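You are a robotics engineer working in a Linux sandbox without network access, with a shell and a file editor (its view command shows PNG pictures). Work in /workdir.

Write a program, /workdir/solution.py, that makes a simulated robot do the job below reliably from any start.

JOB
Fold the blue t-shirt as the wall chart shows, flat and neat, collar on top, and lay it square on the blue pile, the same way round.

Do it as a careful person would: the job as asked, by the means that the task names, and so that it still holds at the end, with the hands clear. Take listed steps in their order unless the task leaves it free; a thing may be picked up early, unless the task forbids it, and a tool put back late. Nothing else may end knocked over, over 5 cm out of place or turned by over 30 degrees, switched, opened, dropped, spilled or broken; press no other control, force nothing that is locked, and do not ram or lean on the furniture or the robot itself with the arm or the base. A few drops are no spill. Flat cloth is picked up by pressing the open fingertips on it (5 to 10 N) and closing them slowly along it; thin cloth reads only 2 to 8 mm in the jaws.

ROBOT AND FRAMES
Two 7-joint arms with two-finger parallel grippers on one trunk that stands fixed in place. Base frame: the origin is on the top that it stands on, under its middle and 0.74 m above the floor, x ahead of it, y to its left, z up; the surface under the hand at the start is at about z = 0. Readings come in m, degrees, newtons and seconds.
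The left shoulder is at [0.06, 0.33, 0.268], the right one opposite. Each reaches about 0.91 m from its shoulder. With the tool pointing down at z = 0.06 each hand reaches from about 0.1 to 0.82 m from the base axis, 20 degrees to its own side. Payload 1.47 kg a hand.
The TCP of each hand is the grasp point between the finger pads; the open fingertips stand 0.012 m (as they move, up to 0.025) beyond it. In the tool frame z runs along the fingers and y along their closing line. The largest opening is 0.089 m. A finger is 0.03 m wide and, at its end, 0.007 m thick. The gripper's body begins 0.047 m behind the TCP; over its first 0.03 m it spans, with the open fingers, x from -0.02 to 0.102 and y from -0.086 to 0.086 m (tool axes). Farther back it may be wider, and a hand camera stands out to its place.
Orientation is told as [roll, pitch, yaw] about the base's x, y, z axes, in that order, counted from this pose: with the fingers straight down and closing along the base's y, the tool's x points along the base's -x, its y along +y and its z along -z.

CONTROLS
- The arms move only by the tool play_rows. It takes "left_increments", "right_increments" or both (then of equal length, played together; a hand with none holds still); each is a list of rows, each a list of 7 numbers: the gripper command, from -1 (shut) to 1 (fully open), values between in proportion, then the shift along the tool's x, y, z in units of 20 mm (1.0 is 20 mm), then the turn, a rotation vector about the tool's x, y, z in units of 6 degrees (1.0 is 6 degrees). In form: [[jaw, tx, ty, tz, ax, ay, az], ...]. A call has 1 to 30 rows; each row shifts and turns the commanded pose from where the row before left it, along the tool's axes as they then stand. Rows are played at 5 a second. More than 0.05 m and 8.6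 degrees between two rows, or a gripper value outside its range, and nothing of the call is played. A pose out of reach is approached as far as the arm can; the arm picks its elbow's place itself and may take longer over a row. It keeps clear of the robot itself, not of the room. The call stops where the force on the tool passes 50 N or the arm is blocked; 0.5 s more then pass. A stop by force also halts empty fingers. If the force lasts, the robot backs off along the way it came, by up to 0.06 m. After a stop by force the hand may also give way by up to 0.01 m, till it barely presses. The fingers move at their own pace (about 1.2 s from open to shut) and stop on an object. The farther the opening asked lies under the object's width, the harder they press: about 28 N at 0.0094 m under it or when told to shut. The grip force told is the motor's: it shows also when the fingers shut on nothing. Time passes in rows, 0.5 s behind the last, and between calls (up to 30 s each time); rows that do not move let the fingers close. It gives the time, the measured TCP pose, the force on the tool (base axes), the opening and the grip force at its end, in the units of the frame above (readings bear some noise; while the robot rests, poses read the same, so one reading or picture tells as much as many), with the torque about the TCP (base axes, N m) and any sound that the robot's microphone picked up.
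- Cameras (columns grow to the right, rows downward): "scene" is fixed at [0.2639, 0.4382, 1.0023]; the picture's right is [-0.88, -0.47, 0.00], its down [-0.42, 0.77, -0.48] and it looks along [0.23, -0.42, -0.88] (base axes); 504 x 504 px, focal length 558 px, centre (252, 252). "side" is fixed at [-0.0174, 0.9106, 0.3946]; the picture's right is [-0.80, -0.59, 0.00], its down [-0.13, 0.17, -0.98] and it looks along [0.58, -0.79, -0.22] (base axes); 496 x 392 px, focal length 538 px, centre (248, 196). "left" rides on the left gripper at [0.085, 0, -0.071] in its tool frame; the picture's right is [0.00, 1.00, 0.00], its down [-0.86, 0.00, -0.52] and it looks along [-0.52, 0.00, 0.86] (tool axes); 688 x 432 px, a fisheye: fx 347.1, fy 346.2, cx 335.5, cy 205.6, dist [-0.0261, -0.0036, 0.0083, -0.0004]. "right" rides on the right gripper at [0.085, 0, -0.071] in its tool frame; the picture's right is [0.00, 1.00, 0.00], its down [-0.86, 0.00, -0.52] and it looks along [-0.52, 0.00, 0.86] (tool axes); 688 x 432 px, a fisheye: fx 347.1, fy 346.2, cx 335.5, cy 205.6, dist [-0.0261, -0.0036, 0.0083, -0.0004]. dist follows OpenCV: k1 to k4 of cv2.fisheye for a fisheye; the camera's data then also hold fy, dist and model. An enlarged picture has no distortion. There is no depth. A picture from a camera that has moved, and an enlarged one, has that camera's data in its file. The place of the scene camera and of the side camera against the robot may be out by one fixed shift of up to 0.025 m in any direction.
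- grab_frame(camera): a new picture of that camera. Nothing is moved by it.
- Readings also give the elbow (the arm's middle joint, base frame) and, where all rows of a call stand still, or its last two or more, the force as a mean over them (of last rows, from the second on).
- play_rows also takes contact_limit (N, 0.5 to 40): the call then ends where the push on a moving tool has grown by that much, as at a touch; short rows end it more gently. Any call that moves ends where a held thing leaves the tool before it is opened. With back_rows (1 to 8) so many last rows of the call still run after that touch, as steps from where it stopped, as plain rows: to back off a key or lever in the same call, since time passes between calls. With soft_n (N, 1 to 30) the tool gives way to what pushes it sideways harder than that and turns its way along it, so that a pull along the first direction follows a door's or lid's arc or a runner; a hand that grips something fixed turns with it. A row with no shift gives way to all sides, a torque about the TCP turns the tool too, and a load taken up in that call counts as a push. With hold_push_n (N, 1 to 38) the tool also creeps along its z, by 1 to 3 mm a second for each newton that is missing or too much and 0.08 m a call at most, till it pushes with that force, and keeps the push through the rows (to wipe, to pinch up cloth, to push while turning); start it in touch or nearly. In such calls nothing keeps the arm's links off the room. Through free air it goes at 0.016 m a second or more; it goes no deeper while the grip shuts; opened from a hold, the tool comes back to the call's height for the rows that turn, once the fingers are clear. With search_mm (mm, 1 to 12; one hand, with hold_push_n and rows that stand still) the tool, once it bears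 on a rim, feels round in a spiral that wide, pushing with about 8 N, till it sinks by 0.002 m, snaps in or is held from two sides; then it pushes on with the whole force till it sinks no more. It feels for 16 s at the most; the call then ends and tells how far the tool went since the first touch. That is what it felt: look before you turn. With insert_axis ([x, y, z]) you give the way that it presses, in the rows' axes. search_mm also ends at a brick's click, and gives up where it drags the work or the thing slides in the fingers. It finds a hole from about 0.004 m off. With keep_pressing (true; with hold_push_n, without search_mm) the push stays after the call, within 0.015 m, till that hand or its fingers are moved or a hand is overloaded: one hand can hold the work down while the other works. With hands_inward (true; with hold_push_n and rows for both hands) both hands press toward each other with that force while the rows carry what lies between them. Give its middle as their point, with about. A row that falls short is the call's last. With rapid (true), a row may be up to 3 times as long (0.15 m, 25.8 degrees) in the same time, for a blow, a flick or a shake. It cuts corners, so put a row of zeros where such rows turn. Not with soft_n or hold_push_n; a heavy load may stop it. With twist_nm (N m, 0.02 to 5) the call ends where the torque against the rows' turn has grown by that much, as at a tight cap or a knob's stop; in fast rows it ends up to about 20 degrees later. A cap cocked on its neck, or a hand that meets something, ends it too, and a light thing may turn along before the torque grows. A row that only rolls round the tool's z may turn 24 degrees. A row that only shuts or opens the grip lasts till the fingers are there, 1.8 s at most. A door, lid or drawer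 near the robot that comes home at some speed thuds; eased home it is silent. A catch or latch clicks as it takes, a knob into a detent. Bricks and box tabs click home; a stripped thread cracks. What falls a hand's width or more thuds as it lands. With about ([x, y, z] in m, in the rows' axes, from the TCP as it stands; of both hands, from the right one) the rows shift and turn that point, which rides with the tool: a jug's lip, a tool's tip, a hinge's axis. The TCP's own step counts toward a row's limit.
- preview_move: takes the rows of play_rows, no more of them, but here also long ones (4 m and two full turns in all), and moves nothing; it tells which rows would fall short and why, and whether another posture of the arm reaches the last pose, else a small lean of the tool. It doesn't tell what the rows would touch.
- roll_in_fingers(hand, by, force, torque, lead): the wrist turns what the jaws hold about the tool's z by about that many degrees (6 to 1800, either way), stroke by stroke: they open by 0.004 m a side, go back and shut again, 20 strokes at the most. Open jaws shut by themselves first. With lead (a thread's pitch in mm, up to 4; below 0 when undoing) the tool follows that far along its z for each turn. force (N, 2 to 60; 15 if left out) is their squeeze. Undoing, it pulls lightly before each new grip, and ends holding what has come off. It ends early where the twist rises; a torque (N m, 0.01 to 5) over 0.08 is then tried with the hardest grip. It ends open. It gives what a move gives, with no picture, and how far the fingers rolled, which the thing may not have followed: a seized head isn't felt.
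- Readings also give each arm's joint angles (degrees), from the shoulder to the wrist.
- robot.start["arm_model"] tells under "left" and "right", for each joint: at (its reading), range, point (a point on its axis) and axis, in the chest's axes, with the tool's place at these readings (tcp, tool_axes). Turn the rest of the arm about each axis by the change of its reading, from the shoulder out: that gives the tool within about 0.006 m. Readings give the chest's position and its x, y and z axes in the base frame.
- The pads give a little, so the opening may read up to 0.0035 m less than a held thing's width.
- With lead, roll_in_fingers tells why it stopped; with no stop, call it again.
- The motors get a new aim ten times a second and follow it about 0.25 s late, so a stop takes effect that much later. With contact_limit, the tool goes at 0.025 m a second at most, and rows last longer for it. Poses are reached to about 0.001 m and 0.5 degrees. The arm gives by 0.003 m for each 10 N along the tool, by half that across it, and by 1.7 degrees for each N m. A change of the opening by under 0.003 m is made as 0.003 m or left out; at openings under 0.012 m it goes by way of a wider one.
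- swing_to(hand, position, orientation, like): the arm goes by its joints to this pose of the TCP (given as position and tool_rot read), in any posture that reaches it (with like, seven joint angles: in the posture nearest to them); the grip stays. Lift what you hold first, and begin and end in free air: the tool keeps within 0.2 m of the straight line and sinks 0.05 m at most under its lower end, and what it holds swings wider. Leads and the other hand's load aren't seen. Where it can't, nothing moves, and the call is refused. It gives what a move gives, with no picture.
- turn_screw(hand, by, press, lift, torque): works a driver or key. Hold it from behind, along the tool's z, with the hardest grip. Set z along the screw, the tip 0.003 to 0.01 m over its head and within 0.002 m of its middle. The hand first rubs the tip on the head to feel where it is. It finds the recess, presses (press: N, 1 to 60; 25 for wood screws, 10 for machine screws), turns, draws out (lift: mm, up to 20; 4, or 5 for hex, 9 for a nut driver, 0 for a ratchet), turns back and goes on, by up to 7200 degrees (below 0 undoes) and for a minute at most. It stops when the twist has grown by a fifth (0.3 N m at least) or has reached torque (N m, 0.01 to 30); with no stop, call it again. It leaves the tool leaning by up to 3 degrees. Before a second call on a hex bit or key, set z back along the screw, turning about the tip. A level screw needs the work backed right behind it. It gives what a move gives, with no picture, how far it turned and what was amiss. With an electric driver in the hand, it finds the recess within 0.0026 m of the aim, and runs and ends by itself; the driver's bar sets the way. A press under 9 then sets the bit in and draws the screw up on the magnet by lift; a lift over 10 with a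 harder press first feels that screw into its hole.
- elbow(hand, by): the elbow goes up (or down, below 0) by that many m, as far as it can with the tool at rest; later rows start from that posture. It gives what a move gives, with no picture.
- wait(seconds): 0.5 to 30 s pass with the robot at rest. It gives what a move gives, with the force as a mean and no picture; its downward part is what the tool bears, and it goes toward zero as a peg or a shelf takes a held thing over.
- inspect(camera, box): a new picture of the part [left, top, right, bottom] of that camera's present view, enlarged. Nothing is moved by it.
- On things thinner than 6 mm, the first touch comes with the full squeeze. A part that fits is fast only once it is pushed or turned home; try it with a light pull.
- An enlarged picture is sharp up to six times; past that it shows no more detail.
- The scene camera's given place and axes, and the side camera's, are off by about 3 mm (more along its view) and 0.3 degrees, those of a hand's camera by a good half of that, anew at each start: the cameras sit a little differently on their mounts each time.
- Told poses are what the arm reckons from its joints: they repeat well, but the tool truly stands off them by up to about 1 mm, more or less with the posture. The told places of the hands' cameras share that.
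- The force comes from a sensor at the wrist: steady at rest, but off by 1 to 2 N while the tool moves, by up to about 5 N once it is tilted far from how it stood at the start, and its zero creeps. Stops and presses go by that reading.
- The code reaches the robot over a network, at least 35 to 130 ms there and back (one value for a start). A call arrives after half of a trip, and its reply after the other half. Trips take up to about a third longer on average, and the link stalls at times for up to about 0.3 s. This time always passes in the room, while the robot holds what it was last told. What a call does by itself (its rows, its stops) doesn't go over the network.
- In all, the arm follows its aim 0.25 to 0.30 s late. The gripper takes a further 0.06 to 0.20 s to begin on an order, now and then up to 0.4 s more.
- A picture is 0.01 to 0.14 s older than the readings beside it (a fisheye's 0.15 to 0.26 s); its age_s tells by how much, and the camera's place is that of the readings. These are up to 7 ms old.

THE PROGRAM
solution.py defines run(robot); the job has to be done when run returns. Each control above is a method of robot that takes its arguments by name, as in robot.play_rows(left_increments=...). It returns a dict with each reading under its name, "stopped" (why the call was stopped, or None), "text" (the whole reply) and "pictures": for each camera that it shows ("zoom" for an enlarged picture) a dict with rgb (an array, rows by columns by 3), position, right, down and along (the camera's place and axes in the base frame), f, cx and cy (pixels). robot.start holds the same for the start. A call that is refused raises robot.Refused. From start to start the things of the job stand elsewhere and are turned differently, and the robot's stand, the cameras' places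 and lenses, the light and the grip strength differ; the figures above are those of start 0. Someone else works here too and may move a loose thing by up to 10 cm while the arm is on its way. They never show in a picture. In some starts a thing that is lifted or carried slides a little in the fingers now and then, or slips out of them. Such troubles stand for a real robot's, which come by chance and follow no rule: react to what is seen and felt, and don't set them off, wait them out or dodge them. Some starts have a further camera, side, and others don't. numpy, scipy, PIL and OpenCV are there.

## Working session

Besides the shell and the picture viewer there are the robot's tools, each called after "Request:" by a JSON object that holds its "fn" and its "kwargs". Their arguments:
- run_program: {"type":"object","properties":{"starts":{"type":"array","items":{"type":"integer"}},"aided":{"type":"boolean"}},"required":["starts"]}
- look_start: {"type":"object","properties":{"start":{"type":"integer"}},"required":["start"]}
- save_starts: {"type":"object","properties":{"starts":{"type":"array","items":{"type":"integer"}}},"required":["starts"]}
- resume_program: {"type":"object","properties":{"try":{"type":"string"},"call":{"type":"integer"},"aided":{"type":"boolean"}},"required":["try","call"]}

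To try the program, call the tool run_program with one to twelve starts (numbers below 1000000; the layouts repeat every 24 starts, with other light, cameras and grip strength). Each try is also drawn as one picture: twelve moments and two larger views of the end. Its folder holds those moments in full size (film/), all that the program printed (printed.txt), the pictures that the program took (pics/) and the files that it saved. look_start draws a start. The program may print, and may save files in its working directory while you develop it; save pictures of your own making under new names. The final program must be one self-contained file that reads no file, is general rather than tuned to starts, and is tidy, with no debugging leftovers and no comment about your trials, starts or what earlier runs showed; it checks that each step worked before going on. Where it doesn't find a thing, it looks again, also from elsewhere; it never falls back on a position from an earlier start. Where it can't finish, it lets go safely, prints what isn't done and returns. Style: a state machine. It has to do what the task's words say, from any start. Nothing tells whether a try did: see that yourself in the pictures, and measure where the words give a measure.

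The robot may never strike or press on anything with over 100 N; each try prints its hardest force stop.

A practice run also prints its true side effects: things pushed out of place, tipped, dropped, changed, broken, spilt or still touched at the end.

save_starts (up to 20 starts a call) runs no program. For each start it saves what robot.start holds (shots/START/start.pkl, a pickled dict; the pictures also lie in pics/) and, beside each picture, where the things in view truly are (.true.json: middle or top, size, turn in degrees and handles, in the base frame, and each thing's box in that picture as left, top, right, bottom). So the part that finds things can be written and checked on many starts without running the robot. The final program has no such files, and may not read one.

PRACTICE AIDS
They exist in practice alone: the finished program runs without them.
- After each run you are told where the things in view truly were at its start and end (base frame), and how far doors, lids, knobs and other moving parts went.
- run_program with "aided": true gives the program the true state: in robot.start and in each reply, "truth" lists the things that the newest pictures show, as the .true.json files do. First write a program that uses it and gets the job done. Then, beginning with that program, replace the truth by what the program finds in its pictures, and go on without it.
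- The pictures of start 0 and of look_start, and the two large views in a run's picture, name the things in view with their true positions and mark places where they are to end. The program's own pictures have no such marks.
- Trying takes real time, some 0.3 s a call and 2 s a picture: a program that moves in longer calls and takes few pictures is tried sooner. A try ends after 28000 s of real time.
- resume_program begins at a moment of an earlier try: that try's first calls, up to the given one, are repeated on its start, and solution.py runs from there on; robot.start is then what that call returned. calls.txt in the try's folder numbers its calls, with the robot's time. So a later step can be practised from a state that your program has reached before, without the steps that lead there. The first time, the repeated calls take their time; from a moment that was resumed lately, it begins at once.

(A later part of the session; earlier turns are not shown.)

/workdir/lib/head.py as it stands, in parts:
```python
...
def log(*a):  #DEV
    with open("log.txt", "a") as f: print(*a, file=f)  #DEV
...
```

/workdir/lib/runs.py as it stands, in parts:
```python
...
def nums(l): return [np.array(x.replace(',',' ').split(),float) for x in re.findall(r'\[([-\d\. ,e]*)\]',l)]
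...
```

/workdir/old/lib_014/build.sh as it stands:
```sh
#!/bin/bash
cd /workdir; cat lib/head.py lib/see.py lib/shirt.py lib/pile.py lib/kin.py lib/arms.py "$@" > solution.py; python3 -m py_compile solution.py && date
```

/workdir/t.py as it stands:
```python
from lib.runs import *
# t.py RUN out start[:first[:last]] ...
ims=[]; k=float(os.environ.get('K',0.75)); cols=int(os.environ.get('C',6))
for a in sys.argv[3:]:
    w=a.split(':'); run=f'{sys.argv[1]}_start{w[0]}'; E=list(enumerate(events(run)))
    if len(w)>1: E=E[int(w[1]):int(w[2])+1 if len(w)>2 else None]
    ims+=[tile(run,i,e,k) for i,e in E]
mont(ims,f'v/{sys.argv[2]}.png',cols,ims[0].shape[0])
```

View /workdir/v/a.png

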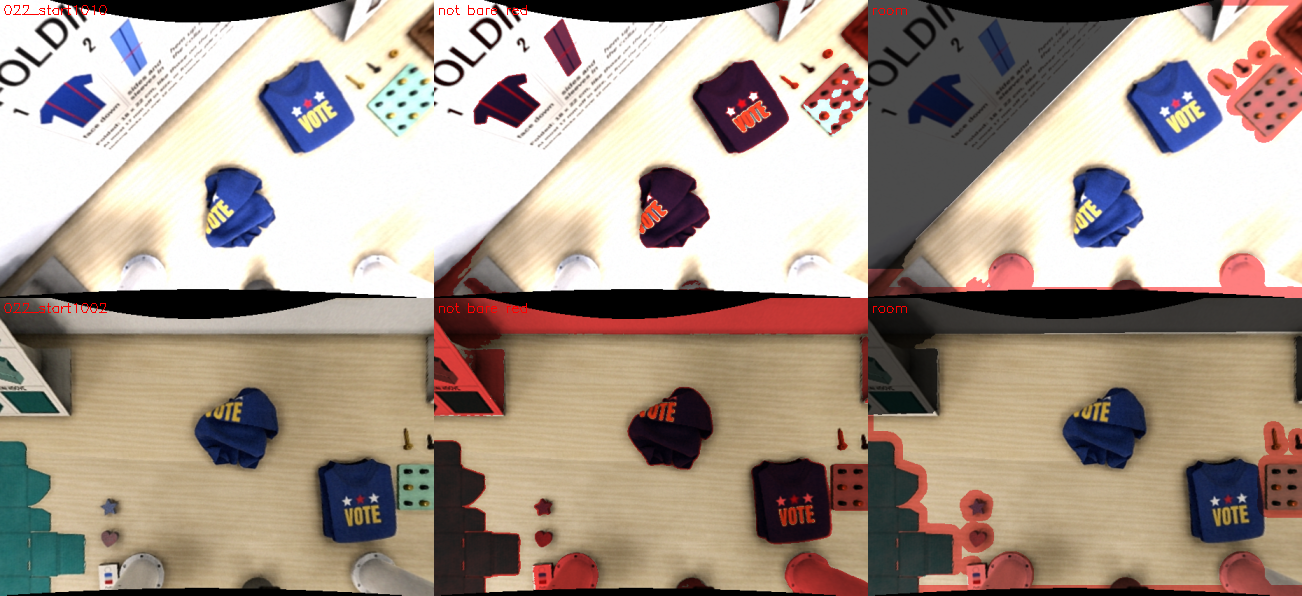

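```bash
cd /workdir; export OMP_NUM_THREADS=1; awk '/^JUDGE 0.66/{f=1} f' runs/022_start1007/log.txt | grep -v "pictures\|rest/poise" | sed 's/  */ /g' | cut -c1-300 | head -90; K=0.9 C=3 python3 t.py 022 a 1007:6:14
```

```text
JUDGE 0.66 [ 0.556 0.166 -173.618] down True 0 parts [0.93 0.88 0.94 0.81] hems [0.01 0.15] [ 0.006 -0.162] sleeves [0.365 0.184] [ 0.364 -0.18 ]
 shortfall 0.011
 side 1 [0.027 0.132] [0.271 0.174] 0.174 [0.089 0.087] [ 0.033 -0.018]
 side -1 [0.025 0.146] [0.348 0.158] 0.158 [0.089 0.087] [ 0.005 -0.016]
 no: left hand would fall short: row 2, 5 (row 2: the arm would meet the other arm; short by 0.022 m and 2.0 degrees; another posture of the arm reaches the last pose)
 no: left hand would fall short: row 2, 3, 4 (row 2: the arm would meet the other arm; short by 0.074 m and 2.0 degrees; another posture of the arm reaches the last pose) right hand would fall short: row 2 (row 2: the arm would meet th
 no: left hand would fall short: row 2, 3, 4 (row 2: the arm would meet the other arm; short by 0.072 m and 2.0 degrees; another posture of the arm reaches the last pose) right hand would fall short: row 2 (row 2: the arm would meet th
FOLD side -1 -0.013 [[6.0, 0.0, 0.0], [6.0, 0.0, 0.0]] [[6.0, 0.0, 0.0], [6.0, 0.0, 0.0]]
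#127 [1745s t=266.2] take/poise | l [0.271 0.24 0.38 ] [-17 0 0] F[0.8, -0.6, 0.0] w89.0 | r [ 0.301 -0.239 0.38 ] [0 0 0] F[-0.2, 0.0, -0.3] w89.0 [21, -45, 1, 124, 1, 101, 5] [16, -40, 3, 122, 2, 98, 18]
#128 [1747s t=268.1] take/poise | l [0.271 0.24 0.38 ] [-17 0 0] F[0.9, -0.6, 0.2] w89.0 | r [ 0.301 -0.239 0.381] [-52 0 0] F[0.3, 0.1, -0.1] w89.0 [21, -45, 1, 124, 1, 101, 5] [18, -40, 1, 122, 1, 98, 71]
#129 [1755s t=272.1] transfer/take | l [0.512 0.33 0.025] [6 0 0] F[0.6, -0.2, -0.3] w40.0 | r [0.188 0.302 0.023] [7 0 0] F[0.0, -0.2, -0.3] w40.0 [9, 14, -9, 132, 4, 34, 3] [58, 51, 30, 78, -26, 58, 86]
#130 [1764s t=273.1] transfer/take | l [0.513 0.328 0.003] [7 0 0] F[0.9, -0.2, 0.3] w40.0 | r [0.192 0.306 0.005] [6 0 0] F[0.1, 0.1, 2.4] w40.3 [9, 18, -9, 132, 5, 30, 3] [58, 53, 28, 78, -27, 56, 87]
#131 [1788s t=275.3] transfer/take | l [0.517 0.309 0.003] [7 0 0] F[0.7, 0.7, 6.9] w2.6 | r [0.194 0.289 0.005] [6 0 0] F[0.0, 2.0, 6.3] w4.8 [11, 18, -8, 132, 4, 30, 6] [56, 49, 29, 84, -27, 53, 87]
#132 [1817s t=278.3] transfer/carry | l [0.525 0.205 0.013] [7 0 0] F[0.8, -0.4, 0.6] w2.6 | r [0.209 0.137 0.014] [6 0 0] F[0.2, 0.3, 0.3] w2.6
#133 [1828s t=279.6] transfer/let_go | l [0.526 0.191 0.012] [7 0 0] F[0.6, -0.2, 0.1] w28.5 | r [0.21 0.123 0.013] [6 0 0] F[0.3, 0.1, 0.0] w28.5
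#134 [1836s t=281.0] transfer/let_go | l [0.528 0.18 0.101] [7 0 0] F[0.6, -0.3, -0.5] w28.5 | r [0.211 0.112 0.102] [6 0 0] F[0.2, -0.1, -0.4] w28.5
LOOK 141 pile [ 0.317 -0.238 -22.898] area 0.1078
CHECK (1, 0) [ 0.554 0.17 -173.791] moved [ 0.002 -0.004] [0.437 0.252] 0.83 [88 90 92 92 91 89 88 88 89 87]
 side 1 [0.029 0.136] [0.272 0.177] 0.177 [0.088 0.085] [ 0.033 -0.016]
 no: left hand would fall short: row 5 (row 5: the arm would meet the other arm; short by 0.012 m and 0.0 degrees; another posture of the arm reaches the last pose)
 no: left hand would fall short: row 2, 3, 4 (row 2: the arm would meet the other arm; short by 0.076 m and 2.0 degrees; another posture of the arm reaches the last pose) right hand would fall short: row 2 (row 2: the arm would meet th
 no: left hand would fall short: row 2, 3, 4 (row 2: the arm would meet the other arm; short by 0.074 m and 2.0 degrees; another posture of the arm reaches the last pose) right hand would fall short: row 2 (row 2: the arm would meet th
FOLD side 1 -0.017 [[6.0, 0.0, 0.0], [6.0, 0.0, 0.0]] [[6.0, 0.0, 0.0], [6.0, 0.0, 0.0]]
#146 [1871s t=294.2] transfer/take stopped in row 12 (right hand): the force on the tool passed its limit at 50 N (the readin | l [ 0.301 -0.049 0.068] [ 6 -1 1] F[0.8, 1.9, -2.5] w39.7 | r [0.538 0.013 0.074] [6 0 0] F[0.1, 0.2, -0.1] w39.7 [22, 11, 36, 130, -9, 43, 70] [24, 31, 13, 97, -8, 53, 35]
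 short 0.0487 [array([ 22., 11., 36., 130., -9., 43., 70.]), array([24., 31., 13., 97., -8., 53., 35.])]
MISHAP ('right', array([0.542, 0.012, 0.003, 6.209, 0. , 0. ]))
#147 [1872s t=295.6] recover/let_go | l [ 0.303 -0.051 0.072] [6 0 1] F[0.7, -0.2, 0.2] w23.7 | r [0.537 0.014 0.074] [6 0 0] F[0.2, 0.3, -0.2] w23.7
#148 [1874s t=296.7] recover/let_go | l [ 0.303 -0.051 0.158] [6 0 1] F[0.7, 0.0, -0.2] w23.7 | r [0.537 0.013 0.159] [6 0 0] F[0.2, -0.1, -0.4] w23.7
LOST
LOOK 155 pile [ 0.317 -0.237 -22.655] area 0.1088
CHECK (1, 0) [ 0.555 0.171 -173.686] moved [-0.001 -0. ] [0.441 0.252] 0.82 [89 92 92 92 91 91 90 89 89 89]
 side 1 [0.024 0.135] [0.271 0.177] 0.177 [0.088 0.084] [ 0.033 -0.016]
 no: left hand would fall short: row 2 (row 2: the arm would meet the other arm; short by 0.105 m and 9.0 degrees; another posture of the arm reaches the last pose) right hand would fall short: row 2, 5, 6, 7, 8 (row 2: the arm would m
 no: left hand would fall short: row 2, 3, 4 (row 2: the arm would meet the other arm; short by 0.077 m and 2.0 degrees; another posture of the arm reaches the last pose) right hand would fall short: row 2 (row 2: the arm would meet th
 no: left hand would fall short: row 2, 3, 4 (row 2: the arm would meet the other arm; short by 0.073 m and 2.0 degrees; another posture of the arm reaches the last pose) right hand would fall short: row 2 (row 2: the arm would meet th
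DRAW (1, 0) [ 0.555 0.171 -173.686] [ 0.52 0.19 190. ] -0.021
#160 [1912s t=308.9] take/poise | l [0.27 0.24 0.38] [-38 0 0] F[0.4, -0.4, 0.0] w88.3 | r [ 0.3 -0.241 0.379] [-9 0 0] F[0.0, -0.2, -0.3] w89.0 [21, -45, 1, 124, 1, 101, -16] [14, -40, 3, 122, 2, 98, 26]
#161 [1916s t=312.1] take/poise | l [0.27 0.24 0.38] [-38 0 0] F[0.7, -0.4, -0.3] w88.3 | r [ 0.299 -0.239 0.379] [-132 0 0] F[0.4, -0.2, -0.4] w89.0 [21, -45, 1, 124, 1, 101, -16] [16, -40, 3, 122, 2, 98, 150]
#162 [1923s t=315.1] transfer/take | l [0.14 0.199 0.032] [-84 -3 23] F[0.6, -0.3, 0.0] w40.3 | r [0.16 0.016 0.03 ] [-84 -1 14] F[-0.1, 0.1, -0.2] w39.7 [42, -25, 30, 170, 7, 55, -22] [46, -6, 31, 161, 36, 13, 127]
#163 [1931s t=316.1] transfer/take | l [0.141 0.198 0.01 ] [-84 -3 23] F[0.6, -0.5, 1.8] w40.3 | r [0.16 0.017 0.008] [-84 -2 14] F[0.3, 0.0, 0.2] w39.7 [40, -19, 31, 171, 5, 48, -20] [46, 0, 32, 161, 38, 7, 124]
#164 [1954s t=318.3] transfer/take | l [0.161 0.2 0.009] [-84 -3 23] F[-1.1, -0.9, 7.0] w3.5 | r [0.18 0.022 0.006] [-84 -1 14] F[-1.1, -0.1, 6.4] w2.9 [36, -17, 30, 170, 1, 47, -21] [45, 3, 29, 159, 34, 7, 124]
#165 [1979s t=320.4] transfer/carry | l [0.112 0.194 0.014] [-80 -18 23] F[1.0, -0.9, 0.7] w3.2 | r [0.144 0.011 0.011] [-80 -4 14] F[0.3, 0.3, -0.2] w2.9
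#166 [1992s t=321.8] transfer/let_go | l [0.1 0.192 0.015] [-80 -18 22] F[0.8, -0.3, 1.1] w24.0 | r [0.132 0.009 0.01 ] [-80 -4 14] F[0.3, 0.2, -0.4] w23.7
#167 [2001s t=323.2] transfer/let_go | l [0.103 0.174 0.098] [-80 -18 22] F[1.3, -0.5, 0.4] w24.3 | r [ 0.125 -0.003 0.097] [-80 -4 14] F[0.3, 0.0, -0.2] w23.7
LOOK 176 pile [ 0.317 -0.238 -23.172] area 0.1098
CHECK (1, 0) [ 0.514 0.189 -169.698] moved [0.006 0. ] [0.434 0.255] 0.78 [90 93 94 94 94 94 94 95 94 93]
 side 1 [0.023 0.135] [0.272 0.178] 0.178 [0.086 0.081] [ 0.033 -0.005]
FOLD side 1 0.009 [[-170.0, 0.0, 0.0], [-170.0, 0.0, 0.0]] [[10.0, 0.0, 0.0], [10.0, 0.0, 0.0]]
#178 [2027s t=341.7] take/poise | l [0.27 0.24 0.38] [-160 0 0] F[0.8, -0.4, 0.1] w88.3 | r [ 0.3 -0.24 0.379] [0 0 0] F[0.1, 0.1, -0.1] w89.0 [22, -45, 1, 124, 0, 100, -138] [16, -40, 2, 122, 2, 98, 19]
#179 [2030s t=344.9] transfer/take | l [0.519 0.034 0.024] [-170 0 0] F[1.0, -0.8, 0.0] w40.3 | r [ 0.281 -0.054 0.026] [11 0 0] F[-0.1, 0.0, -0.2] w39.7 [27, 29, 6, 110, -5, 42, -134] [22, -1, 30, 153, 2, 29, 40]
#180 [2035s t=345.8] transfer/take | l [0.52 0.031 0.004] [-170 0 0] F[0.7, -0.4, 0.3] w40.3 | r [ 0.282 -0.055 0.004] [10 0 0] F[-0.1, -0.3, 1.3] w39.7 [27, 31, 6, 110, -5, 40, -133] [21, 3, 29, 153, -4, 23, 44]
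#181 [2058s t=348.0] transfer/take | l [0.518 0.049 0.003] [-170 0 0] F[1.4, -1.3, 5.9] w2.6 | r [ 0.28 -0.036 0.004] [10 0 0] F[1.1, -2.1, 7.6] w3.8 [25, 29, 7, 113, -5, 37, -134] [23, 6, 29, 151, -7, 24, 48]
#182 [2084s t=350.8] transfer/carry | l [0.497 0.151 0.013] [-170 0 0] F[0.7, -0.9, 0.4] w1.9 | r [0.241 0.16 0.021] [10 0 0] F[0.2, -0.2, -0.4] w3.8
#183 [2097s t=352.3] transfer/let_go | l [0.494 0.164 0.012] [-170 0 0] F[0.8, -0.4, 0.0] w28.2 | r [0.239 0.174 0.021] [10 0 0] F[-0.1, 0.0, -0.1] w28.2
#184 [2106s t=353.7] transfer/let_go | l [0.491 0.175 0.101] [-170 0 0] F[0.5, -0.3, 0.1] w28.2 | r [0.236 0.185 0.111] [11 0 0] F[0.2, 0.5, -0.4] w28.2
LOOK 192 pile [ 0.318 -0.239 -22.723] area 0.0717
CHECK (0,) [ 0.514 0.199 -169.266] moved [-0.002 -0.01 ] [0.436 0.169] 0.78 [87 87 83 81 81 82 81 83 86 88] [80 83 85 86 86 86 86 87 86 85]
 way 0.005 (np.float64(0.005), [[-79.0, -4.0, -15.0], [-79.0, -51.0, -4.0]], [[-79.0, -10.0, 12.0], [-79.0, -27.0, 9.0]])
FOLD hem [0.436 0.169] [0.023 0.074] [ 0.021 -0.064] 0.435 0.001
#194 [2131s t=371.1] take/poise | l [0.27 0.24 0.38] [-103 0 0] F[0.7, -0.3, -0.3] w89.0 | r [ 0.3 -0.24 0.38] [0 0 0] F[0.0, 0.1, 0.0] w89.0 [22, -45, 0, 124, 0, 101, -80] [16, -40, 2, 122, 2, 98, 19]
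#195 [2134s t=373.8] take/poise | l [0.27 0.24 0.38] [-103 0 0] F[0.6, -0.4, -0.1] w89.0 | r [ 0.3 -0.24 0.38] [-96 0 0] F[-0.1, -0.1, -0.3] w89.0 [22, -45, 0, 124, 0, 101, -80] [16, -40, 3, 122, 2, 98, 114]
#196 [2137s t=377.8] transfer/take | l [0.503 0.264 0.032] [-79 -4 -15] F[0.5, -0.6, 0.3] w39.7 | r [0.529 0.128 0.033] [-79 -9 12] F[-0.2, 0.0, -0.3] w40.0 [16, 16, -14, 128, 28, 43, -98] [29, 48, 15, 78, 6, 55, 115]
#197 [2147s t=379.5] transfer/take | l [0.504 0.263 0.01 ] [-79 -5 -15] F[0.8, -0.6, 0.0] w39.7 | r [0.528 0.128 0.009] [-79 -10 12] F[0.1, 0.2, -0.1] w40.0 [15, 19, -13, 128, 31, 41, -101] [29, 50, 15, 78, 6, 52, 114]
#198 [2165s t=381.7] transfer/take | l [0.486 0.259 0.004] [-79 -4 -15] F[2.1, -0.6, 5.5] w0.0 | r [0.511 0.127 0.006] [-79 -9 12] F[2.2, 0.1, 7.3] w3.5 [16, 17, -12, 133, 32, 38, -102] [29, 47, 15, 84, 6, 49, 114]
MISSED left
#199 [2175s t=382.9] transfer/take | l [0.493 0.261 0.029] [-79 -5 -15] F[0.4, -0.4, -0.3] w40.0 | r [0.511 0.127 0.006] [-79 -9 12] F[2.2, 0.1, 7.3] w3.5 [16, 15, -13, 130, 28, 43, -98] [29, 47, 15, 84, 6, 49, 114]
#200 [2185s t=384.1] transfer/take | l [0.494 0.261 0.009] [-79 -5 -15] F[0.9, -0.7, 0.1] w40.0 | r [0.511 0.127 0.006] [-79 -9 12] F[2.2, 0.1, 7.3] w3.5 [15, 18, -12, 130, 30, 40, -101] [29, 47, 15, 84, 6, 49, 114]
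#201 [2205s t=386.2] transfer/take | l [0.478 0.257 0.005] [-79 -3 -15] F[2.8, 0.4, 7.2] w2.6 | r [0.511 0.127 0.006] [-79 -9 12] F[2.3, 0.2, 7.3] w3.5 [15, 16, -11, 135, 32, 36, -102] [29, 47, 15, 84, 6, 49, 114]
#202 [2258s t=390.2] transfer/carry | l [0.072 0.189 0.017] [-80 -51 -4] F[1.0, -0.6, 2.7] w1.9 | r [0.1 0.048 0.014] [-79 -27 9] F[0.6, 0.7, 1.5] w1.9
#203 [2285s t=391.5] transfer/let_go | l [0.062 0.188 0.017] [-80 -51 -4] F[0.9, -1.3, 4.1] w19.8 | r [0.089 0.046 0.015] [-79 -28 9] F[0.2, 0.7, 2.8] w19.8
#204 [2299s t=392.9] transfer/let_go | l [0.078 0.187 0.09 ] [-79 -51 -4] F[0.0, -0.8, 0.2] w19.8 | r [0.093 0.037 0.098] [-79 -27 9] F[-0.1, -0.1, -0.7] w19.8
LOOK 213 pile [ 0.317 -0.238 -22.934] area 0.0351
PACKET [ 0.269 0.161 -165.966] at [ 0.251 -0.007] [0.215 0.176] out 0.002 fill 0.927
 way -0.033 None
DRAW (-1, 0) [ 0.504 0.22 -165.966] [ 0.54 0.19 190. ] -0.018
#220 [2334s t=415.9] take/poise | l [0.27 0.24 0.38] [122 0 0] F[1.2, -0.5, -0.2] w89.0 | r [ 0.3 -0.24 0.379] [-11 0 0] F[0.0, 0.0, 0.1] w89.0 [19, -45, 2, 124, 2, 101, 143] [12, -40, 5, 122, 3, 98, 27]
#221 [2337s t=418.7] take/poise | l [0.27 0.24 0.38] [122 0 0] F[1.1, -0.6, -0.2] w89.0 | r [ 0.3 -0.24 0.38] [-109 0 0] F[0.1, 0.0, -0.2] w89.0 [19, -45, 2, 124, 2, 101, 143] [17, -40, 2, 122, 1, 98, 128]
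#222 [2354s t=421.9] transfer/take | l [0.246 0.221 0.029] [107 -3 12] F[0.4, -0.9, 0.2] w40.0 | r [0.282 0.1 0.03 ] [-73 -4 13] F[0.1, 0.0, -0.3] w39.7 [22, -23, 17, 170, -1, 41, 145] [35, 16, 25, 135, 10, 22, 122]
#223 [2391s t=422.9] transfer/take | l [0.247 0.22 0.009] [107 -4 11] F[-1.0, -0.4, 9.8] w40.6 | r [0.282 0.101 0.011] [-73 -4 13] F[-0.6, -1.2, 7.4] w40.0 [20, -17, 18, 171, -3, 35, 147] [36, 19, 24, 135, 9, 19, 122]
#224 [2483s t=425.1] transfer/take | l [0.228 0.214 0.011] [107 -3 11] F[2.5, -0.4, 5.2] w3.5 | r [0.266 0.096 0.012] [-73 -3 14] F[1.8, 0.8, 6.2] w5.1 [24, -21, 19, 173, 1, 36, 148] [37, 17, 24, 138, 10, 17, 124]
#225 [2568s t=426.9] transfer/carry | l [0.273 0.208 0.01 ] [103 -8 -10] F[0.2, -1.8, 1.7] w3.5 | r [0.299 0.083 0.012] [-77 -4 14] F[-1.5, 1.4, 6.0] w4.8
#226 [2614s t=428.2] transfer/let_go | l [0.285 0.21 0.011] [103 -8 -10] F[0.4, -0.8, 0.7] w23.7 | r [0.312 0.085 0.011] [-77 -4 14] F[0.0, 0.8, 4.0] w23.7
#227 [2633s t=429.7] transfer/let_go | l [0.299 0.22 0.097] [103 -8 -10] F[0.1, -0.8, -0.5] w23.7 | r [0.323 0.077 0.097] [-77 -4 14] F[0.1, 0.3, -0.3] w23.7
LOOK 236 pile [ 0.317 -0.236 -22.947] area 0.0366
PACKET [ 0.308 0.151 191.334] at [ 0.235 -0.001] [0.216 0.18 ] out 0.002 fill 0.941
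 way 0.018 (np.float64(0.018), [[101.0, -7.0, -16.0], [68.0, -5.0, -13.0]], [[-79.0, -13.0, 12.0], [-112.0, -27.0, 14.0]])
TURN [ 0.546 0.198 191.334] [ 0.316 -0.241 -22.328]
#243 [2681s t=452.0] take/poise | l [0.27 0.24 0.38] [88 0 0] F[0.4, -0.6, -0.2] w89.0 | r [ 0.3 -0.24 0.379] [-12 0 0] F[-0.1, 0.2, -0.1] w89.0 [19, -45, 2, 124, 2, 100, 109] [11, -40, 5, 122, 3, 98, 28]
#244 [2686s t=454.7] take/poise | l [0.27 0.24 0.38] [88 0 0] F[0.4, -0.7, -0.1] w89.0 | r [ 0.3 -0.24 0.38] [-107 0 0] F[-0.1, 0.2, 0.0] w89.0 [19, -45, 2, 124, 2, 100, 109] [17, -40, 2, 122, 1, 98, 126]
#245 [2691s t=457.7] transfer/take | l [0.285 0.214 0.034] [101 -7 -16] F[0.5, -0.8, 0.6] w54.1 | r [0.315 0.085 0.034] [-79 -13 11] F[0.2, 0.2, 0.1] w54.1 [23, -20, -8, 169, 25, 36, 96] [32, 19, 20, 126, 18, 36, 116]
```

View /workdir/v/a.png

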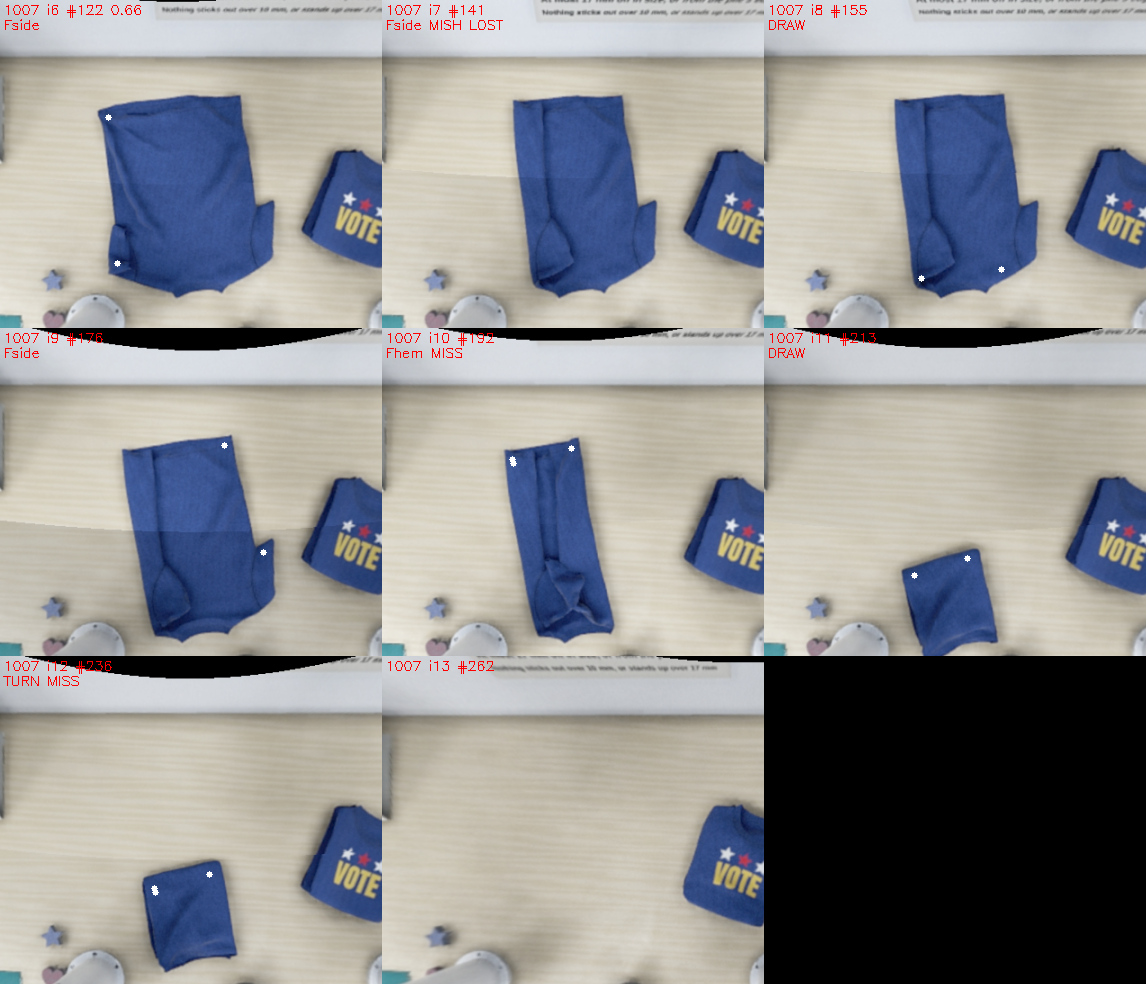

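```bash
cd /workdir; cat > t52.py <<'EOF'
import glob,re
from lib.runs import nums
for d in sorted(glob.glob('runs/02[12]_start*')):
    L=open(d+'/log.txt').read().split('\n'); on={}; no=0
    for i,l in enumerate(L):
        w=l.split()
        if not w: continue
        if w[0]=='LOOK': no=0
        if w[0]=='no:': no+=1
        if w[0]=='side': on[w[1]]=nums(l)[-1]
        sp=None
        if w[:2]==['FOLD','side']: sp=(float(w[3])-on[w[2]][1])/.6; what='side'+w[2]; best=on[w[2]][0]
        if w[0]=='way' and 'None' not in l: sp=float(re.search(r'float\d+\(([-\d.e]+)\)',l)[1]); what=L[i+1][:8]; best=float(w[1])
        if sp is not None:
            ev=[]
            for m in L[i+1:]:
                if m.startswith(('LOOK','END')): break
                if 'stopped' in m and 'left the tool' not in m: ev.append('STOP')
                if m.startswith(('MISHAP','MISSED','LOST','   short')): ev.append(m.split()[0])
            if sp<0.007 or ev or no: print(d[5:],int(d[14:])%24,what,'spare %.3f best %.3f'%(sp,best),'refusals',no,ev)
EOF
python3 t52.py; grep -h "no:" runs/022*/log.txt | sed 's/  */ /g' | grep -o "(row [0-9]*: [^;]*" | sed 's/row [0-9]*/row/' | sort | uniq -c | sort -rn | head; grep -c "no:" runs/022*/log.txt
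```

```text
021_start100 4 side1 spare 0.023 best 0.039 refusals 0 ['short']
021_start104 8 side1 spare 0.015 best 0.015 refusals 0 ['short']
021_start106 10 side1 spare 0.015 best 0.014 refusals 0 ['short']
021_start106 10 side1 spare 0.010 best 0.009 refusals 1 ['short']
021_start106 10 side1 spare 0.010 best 0.010 refusals 0 ['short']
021_start107 11 side1 spare 0.007 best 0.006 refusals 0 []
021_start107 11 TURN [   spare -0.004 best -0.004 refusals 0 []
021_start111 15 side1 spare 0.023 best 0.040 refusals 0 ['short']
021_start111 15 side-1 spare 0.020 best 0.021 refusals 0 ['MISSED']
021_start112 16 side-1 spare 0.005 best 0.005 refusals 0 []
021_start112 16 TURN [   spare -0.000 best -0.000 refusals 0 []
021_start113 17 side1 spare 0.010 best 0.018 refusals 1 ['short']
021_start113 17 side-1 spare 0.002 best 0.001 refusals 0 ['short', 'MISHAP', 'LOST']
021_start116 20 side1 spare 0.023 best 0.040 refusals 0 ['short']
021_start117 21 side1 spare 0.007 best 0.007 refusals 0 ['short']
021_start136 16 side-1 spare 0.002 best 0.002 refusals 0 ['short']
021_start136 16 FOLD hem spare -0.002 best -0.002 refusals 0 ['short']
021_start136 16 TURN [   spare -0.001 best -0.001 refusals 0 []
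022_start1000 16 side1 spare 0.003 best 0.002 refusals 0 []
022_start1000 16 side-1 spare 0.002 best 0.002 refusals 0 []
022_start1000 16 FOLD hem spare 0.003 best 0.003 refusals 0 []
022_start1003 19 side1 spare 0.023 best 0.040 refusals 0 ['short']
022_start1003 19 side-1 spare 0.022 best 0.030 refusals 0 ['short']
022_start1004 20 side1 spare 0.023 best 0.040 refusals 0 ['short']
022_start1004 20 side-1 spare 0.007 best 0.006 refusals 0 ['short']
022_start1005 21 FOLD hem spare 0.014 best 0.014 refusals 1 ['short']
022_start1007 23 side-1 spare 0.005 best 0.005 refusals 3 []
022_start1007 23 side1 spare -0.002 best 0.033 refusals 3 ['STOP', 'short', 'MISHAP', 'LOST']
022_start1007 23 FOLD hem spare 0.005 best 0.005 refusals 0 ['MISSED']
022_start1007 23 TURN [   spare 0.018 best 0.018 refusals 0 ['MISSED', 'short']
022_start1008 0 side-1 spare 0.007 best 0.006 refusals 0 ['short']
022_start1009 1 FOLD hem spare -0.001 best -0.001 refusals 0 []
022_start1011 3 side1 spare 0.007 best 0.006 refusals 0 []
     11 (row: the arm would meet the robot's body
     11 (row: the arm would meet the other arm
      6 (row: the arm would meet th
      2 (row: joint 7 at its end (1 is at the shoulder)
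      1 (row: the arm would m
      1 (row: the a
runs/022_start1000/log.txt:8
runs/022_start1001/log.txt:0
runs/022_start1002/log.txt:3
runs/022_start1003/log.txt:0
runs/022_start1004/log.txt:0
runs/022_start1005/log.txt:1
runs/022_start1006/log.txt:0
runs/022_start1007/log.txt:11
runs/022_start1008/log.txt:0
runs/022_start1009/log.txt:1
runs/022_start1010/log.txt:0
runs/022_start1011/log.txt:0
```

```bash
cd /workdir; awk '/^TURN/{f=1} f' runs/022_start1007/log.txt | grep -v "pictures\|rest/poise" | sed 's/  */ /g' | cut -c1-220; for d in runs/02[012]_start*; do awk '/^TURN/{f=1} f' $d/log.txt | grep "transfer/take\|transfer/carry\|MISSED\|ONPILE" | awk -v d=${d:5} 'BEGIN{s=d} /MISSED/{s=s" MISSED"} /ONPILE/{s=s" "$0} /take|carry/{n=split($0,a," w"); t=""; for(i=2;i<=n;i++){t=t"/"substr(a[i],1,4)+0}; if(substr(a[2],1,4)+0<20) s=s" "t} END{if(s!=d)print s}' | sed 's/  */ /g'; done
```

```text
TURN [ 0.546 0.198 191.334] [ 0.316 -0.241 -22.328]
#243 [2681s t=452.0] take/poise | l [0.27 0.24 0.38] [88 0 0] F[0.4, -0.6, -0.2] w89.0 | r [ 0.3 -0.24 0.379] [-12 0 0] F[-0.1, 0.2, -0.1] w89.0 [19, -45, 2, 124, 2, 100, 109] [11, -40, 5, 122, 3, 98, 28]
#244 [2686s t=454.7] take/poise | l [0.27 0.24 0.38] [88 0 0] F[0.4, -0.7, -0.1] w89.0 | r [ 0.3 -0.24 0.38] [-107 0 0] F[-0.1, 0.2, 0.0] w89.0 [19, -45, 2, 124, 2, 100, 109] [17, -40, 2, 122, 1, 98, 126]
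#245 [2691s t=457.7] transfer/take | l [0.285 0.214 0.034] [101 -7 -16] F[0.5, -0.8, 0.6] w54.1 | r [0.315 0.085 0.034] [-79 -13 11] F[0.2, 0.2, 0.1] w54.1 [23, -20, -8, 169, 25, 36, 96] [32, 19, 20, 126, 18, 36, 116]
#246 [2707s t=458.8] transfer/take | l [0.285 0.212 0.012] [101 -7 -16] F[0.5, -0.5, 0.0] w54.1 | r [0.317 0.085 0.012] [-79 -12 12] F[-0.2, 0.3, -0.3] w54.1 [26, -14, -9, 170, 31, 30, 91] [32, 22, 20, 126, 18, 32, 114]
#247 [2778s t=461.0] transfer/take | l [0.262 0.206 0.008] [101 -6 -16] F[2.9, 0.0, 8.9] w4.8 | r [0.294 0.083 0.01 ] [-79 -12 12] F[3.0, 0.5, 10.4] w7.7 [28, -17, -6, 174, 34, 28, 92] [33, 20, 22, 130, 20, 30, 115]
MISSED left
#248 [2835s t=462.5] transfer/take | l [0.273 0.211 0.031] [101 -8 -16] F[0.1, -0.6, -0.6] w54.1 | r [0.294 0.083 0.01 ] [-79 -12 12] F[2.8, 0.4, 10.4] w7.7 [22, -21, -6, 171, 27, 36, 96] [33, 20, 22, 130, 20, 30, 115]
#249 [2850s t=463.4] transfer/take | l [0.277 0.21 0.012] [101 -7 -16] F[0.1, -0.2, -0.4] w54.1 | r [0.294 0.083 0.01 ] [-79 -12 12] F[2.8, 0.4, 10.3] w7.7 [25, -16, -7, 171, 32, 30, 91] [33, 20, 22, 130, 20, 30, 115]
#250 [2952s t=465.6] transfer/take | l [0.253 0.203 0.007] [102 -7 -16] F[2.9, -0.4, 7.9] w6.7 | r [0.294 0.083 0.01 ] [-79 -12 12] F[2.7, 0.3, 10.4] w7.7 [27, -19, -5, 175, 35, 28, 93] [33, 20, 22, 130, 20, 30, 115]
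#251 [3182s t=472.2] transfer/carry | l [ 0.275 -0.153 0.066] [ 67 -6 -13] F[0.6, -1.7, 0.2] w4.8 | r [ 0.226 -0.281 0.063] [-112 -22 14] F[1.4, 0.9, 1.2] w6.4
 short 0.0061 [array([ 42., 18., 22., 124., 9., 31., 122.]), array([ 15., -27., -17., 166., 7., 61., 109.])]
#252 [3229s t=473.2] transfer/carry | l [ 0.265 -0.147 0.059] [ 68 -6 -13] F[1.5, -1.5, 2.1] w4.8 | r [ 0.215 -0.272 0.057] [-112 -27 14] F[1.9, -0.9, 3.3] w6.4
#253 [3266s t=474.6] transfer/let_go | l [ 0.257 -0.144 0.059] [ 68 -5 -13] F[0.6, -0.4, -0.3] w22.1 | r [ 0.207 -0.269 0.057] [-112 -27 14] F[1.5, -0.6, 3.7] w22.7
#254 [3295s t=475.8] transfer/let_go | l [ 0.261 -0.135 0.144] [ 68 -5 -13] F[0.7, -0.4, -0.2] w22.1 | r [ 0.224 -0.278 0.137] [-112 -27 14] F[0.2, 0.3, -0.5] w22.4
END []
ONPILE [array([ 0.01 , -0.012, 1.05 ])] [-0.107 -0.113] [0.118 0.092]
020_start72 /8.1/7.5 /7.5/7.2 ONPILE [array([-0.009, 0.008, 3.251])] [-0.121 -0.089] [0.106 0.094]
020_start74 /7.2/7.2 /7.2/7.2 ONPILE [array([-0.006, -0.007, -2.618])] [-0.116 -0.106] [0.099 0.088]
020_start75 /7.5/6.8 /7.3/5.2 ONPILE [array([-0.001, -0.016, -1.9 ])] [-0.119 -0.088] [0.109 0.096]
020_start78 /7.5/7.5 /7.1/7.5 ONPILE [array([-0.018, 0.01 , -6.141])] [-0.126 -0.094] [0.107 0.1 ]
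020_start81 /7.2/6.7 /6.7/6.4 ONPILE [array([-0.003, 0.002, -0.645])] [-0.113 -0.091] [0.107 0.096]
020_start85 /7.5/8.1 /6.8/7.5 ONPILE [array([-0.008, -0.001, 1.337])] [-0.121 -0.094] [0.104 0.097]
020_start91 /7.2/8.1 /6.4/7.5 ONPILE [array([-0.027, -0.003, 1.744])] [-0.129 -0.097] [0.109 0.092]
020_start94 /7.7/7.7 /7/7 ONPILE [array([ 0.001, -0.006, 5.983])] [-0.117 -0.096] [0.104 0.109]
021_start100 /8.5/7.9 /7.9/7.6 ONPILE [array([-0.013, 0.009, 1.903])] [-0.123 -0.09 ] [0.105 0.103]
021_start104 /5.6/7.1 /4.3/6.9 ONPILE [array([-0.001, -0.004, -1.72 ])] [-0.112 -0.111] [0.111 0.087]
021_start107 /6.4/7.2 /5.6/6.8 ONPILE [array([ 0.003, -0.017, -6.45 ])] [-0.115 -0.11 ] [0.104 0.087]
021_start111 /7.9/8.9 /7.2/7.9 ONPILE [array([-0.004, -0.02 , 0.433])] [-0.118 -0.094] [0.106 0.086]
021_start112 /7.1/8.8 /6.7/8 ONPILE [array([-0.007, -0.008, -4.628])] [-0.12 -0.106] [0.101 0.089]
021_start113 /7.7/8.8 /7.2/8 ONPILE [array([-0.007, -0.007, -3.911])] [-0.12 -0.096] [0.107 0.098]
021_start116 /8.2/8.8 /7.5/8.2 ONPILE [array([-0.002, -0.001, -3.72 ])] [-0.111 -0.095] [0.107 0.098]
021_start117 /7.9/7.9 /7.6/7.6 ONPILE [array([-0.006, -0.011, 3.988])] [-0.112 -0.099] [0.103 0.086]
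021_start136 /8.1/8.1 /7.6/7.3 ONPILE [array([-0.008, 0.009, 0.184])] [-0.115 -0.085] [0.105 0.093]
022_start1000 /8.4/8.1 /7.5/7.5 ONPILE [array([ 0.003, -0.002, -3.893])] [-0.113 -0.093] [0.106 0.09 ]
022_start1001 /7.6/8 /7.2/8 ONPILE [array([-0.001, -0.014, -1.443])] [-0.11 -0.094] [0.108 0.097]
022_start1002 /8.4/7.9 /7.3/7.3 ONPILE [array([-0.003, -0.014, -3.662])] [-0.115 -0.099] [0.106 0.091]
022_start1003 /7.3/7.3 /7.3/7.3 ONPILE [array([-0.006, 0.001, -7.959])] [-0.114 -0.086] [0.106 0.091]
022_start1004 /7.1/8.2 /6.8/7.1 ONPILE [array([ 0.006, 0.005, -4.479])] [-0.106 -0.085] [0.104 0.103]
022_start1005 /8.6/8.2 /7/8.2 ONPILE [array([-0.008, 0.006, 1.977])] [-0.113 -0.087] [0.104 0.105]
022_start1006 /7.2/7.2 /6.9/6.9 ONPILE [array([ 0.007, -0.011, 0.832])] [-0.11 -0.095] [0.106 0.099]
022_start1007 /4.8/7.7 MISSED /6.7/7.7 /4.8/6.4 /4.8/6.4 ONPILE [array([ 0.01 , -0.012, 1.05 ])] [-0.107 -0.113] [0.118 0.092]
022_start1008 /8.8/8 /8/7.2 ONPILE [array([ 0.001, -0.004, -2.839])] [-0.113 -0.097] [0.104 0.086]
022_start1009 /8/7.2 /8/6.4 ONPILE [array([0.009, 0.001, 2.172])] [-0.109 -0.095] [0.115 0.103]
022_start1011 /6.7/7.6 /6.5/7.2 ONPILE [array([-0.005, -0.009, -1.712])] [-0.112 -0.102] [0.104 0.103]
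```

```bash
cd /workdir; ls; wc -l lib/*.py solution.py; cat lib/build.sh
```

```text
__pycache__
e.py
e1.py
e2.py
e3.py
e4.py
fz.py
lg.py
lib
log.txt
old
pics
runs
shots
solution.py
sq.py
start0
t.py
t10.py
t11.py
t12.py
t13.py
t14.py
t15.py
t16.py
t17.py
t18.py
t19.py
t2.py
t20.py
t21.py
t22.py
t23.py
t24.py
t25.py
t26.py
t27.py
t28.py
t29.py
t3.py
t30.py
t31.py
t32.py
t33.py
t34.py
t35.py
t36.py
t37.py
t38.py
t39.py
t4.py
t40.py
t41.py
t42.py
t43.py
t44.py
t45.py
t46.py
t47.py
t48.py
t49.py
t5.py
t50.py
t51.py
t52.py
t6.py
t7.py
t8.py
t9.py
v
x.py
z.py
   188 lib/arms.py
   108 lib/base.py
    29 lib/cam.py
    36 lib/dev.py
    37 lib/e15.py
    32 lib/e17.py
    40 lib/e19.py
   207 lib/exp.py
    65 lib/head.py
   418 lib/job1.py
   444 lib/job2.py
   423 lib/job2core.py
   506 lib/job3.py
   502 lib/job4.py
   200 lib/kin.py
    64 lib/mock.py
    13 lib/mont.py
   266 lib/moves.py
    41 lib/pile.py
    34 lib/runs.py
     3 lib/s.py
   128 lib/see.py
    89 lib/shape.py
   111 lib/shirt.py
     4 lib/tidy.py
    34 lib/vis.py
  1486 solution.py
  5508 total
#!/bin/bash
cd /workdir; cat lib/head.py lib/see.py lib/shirt.py lib/pile.py lib/kin.py lib/moves.py lib/arms.py "$@" > solution.py; python3 -m py_compile solution.py && date
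```

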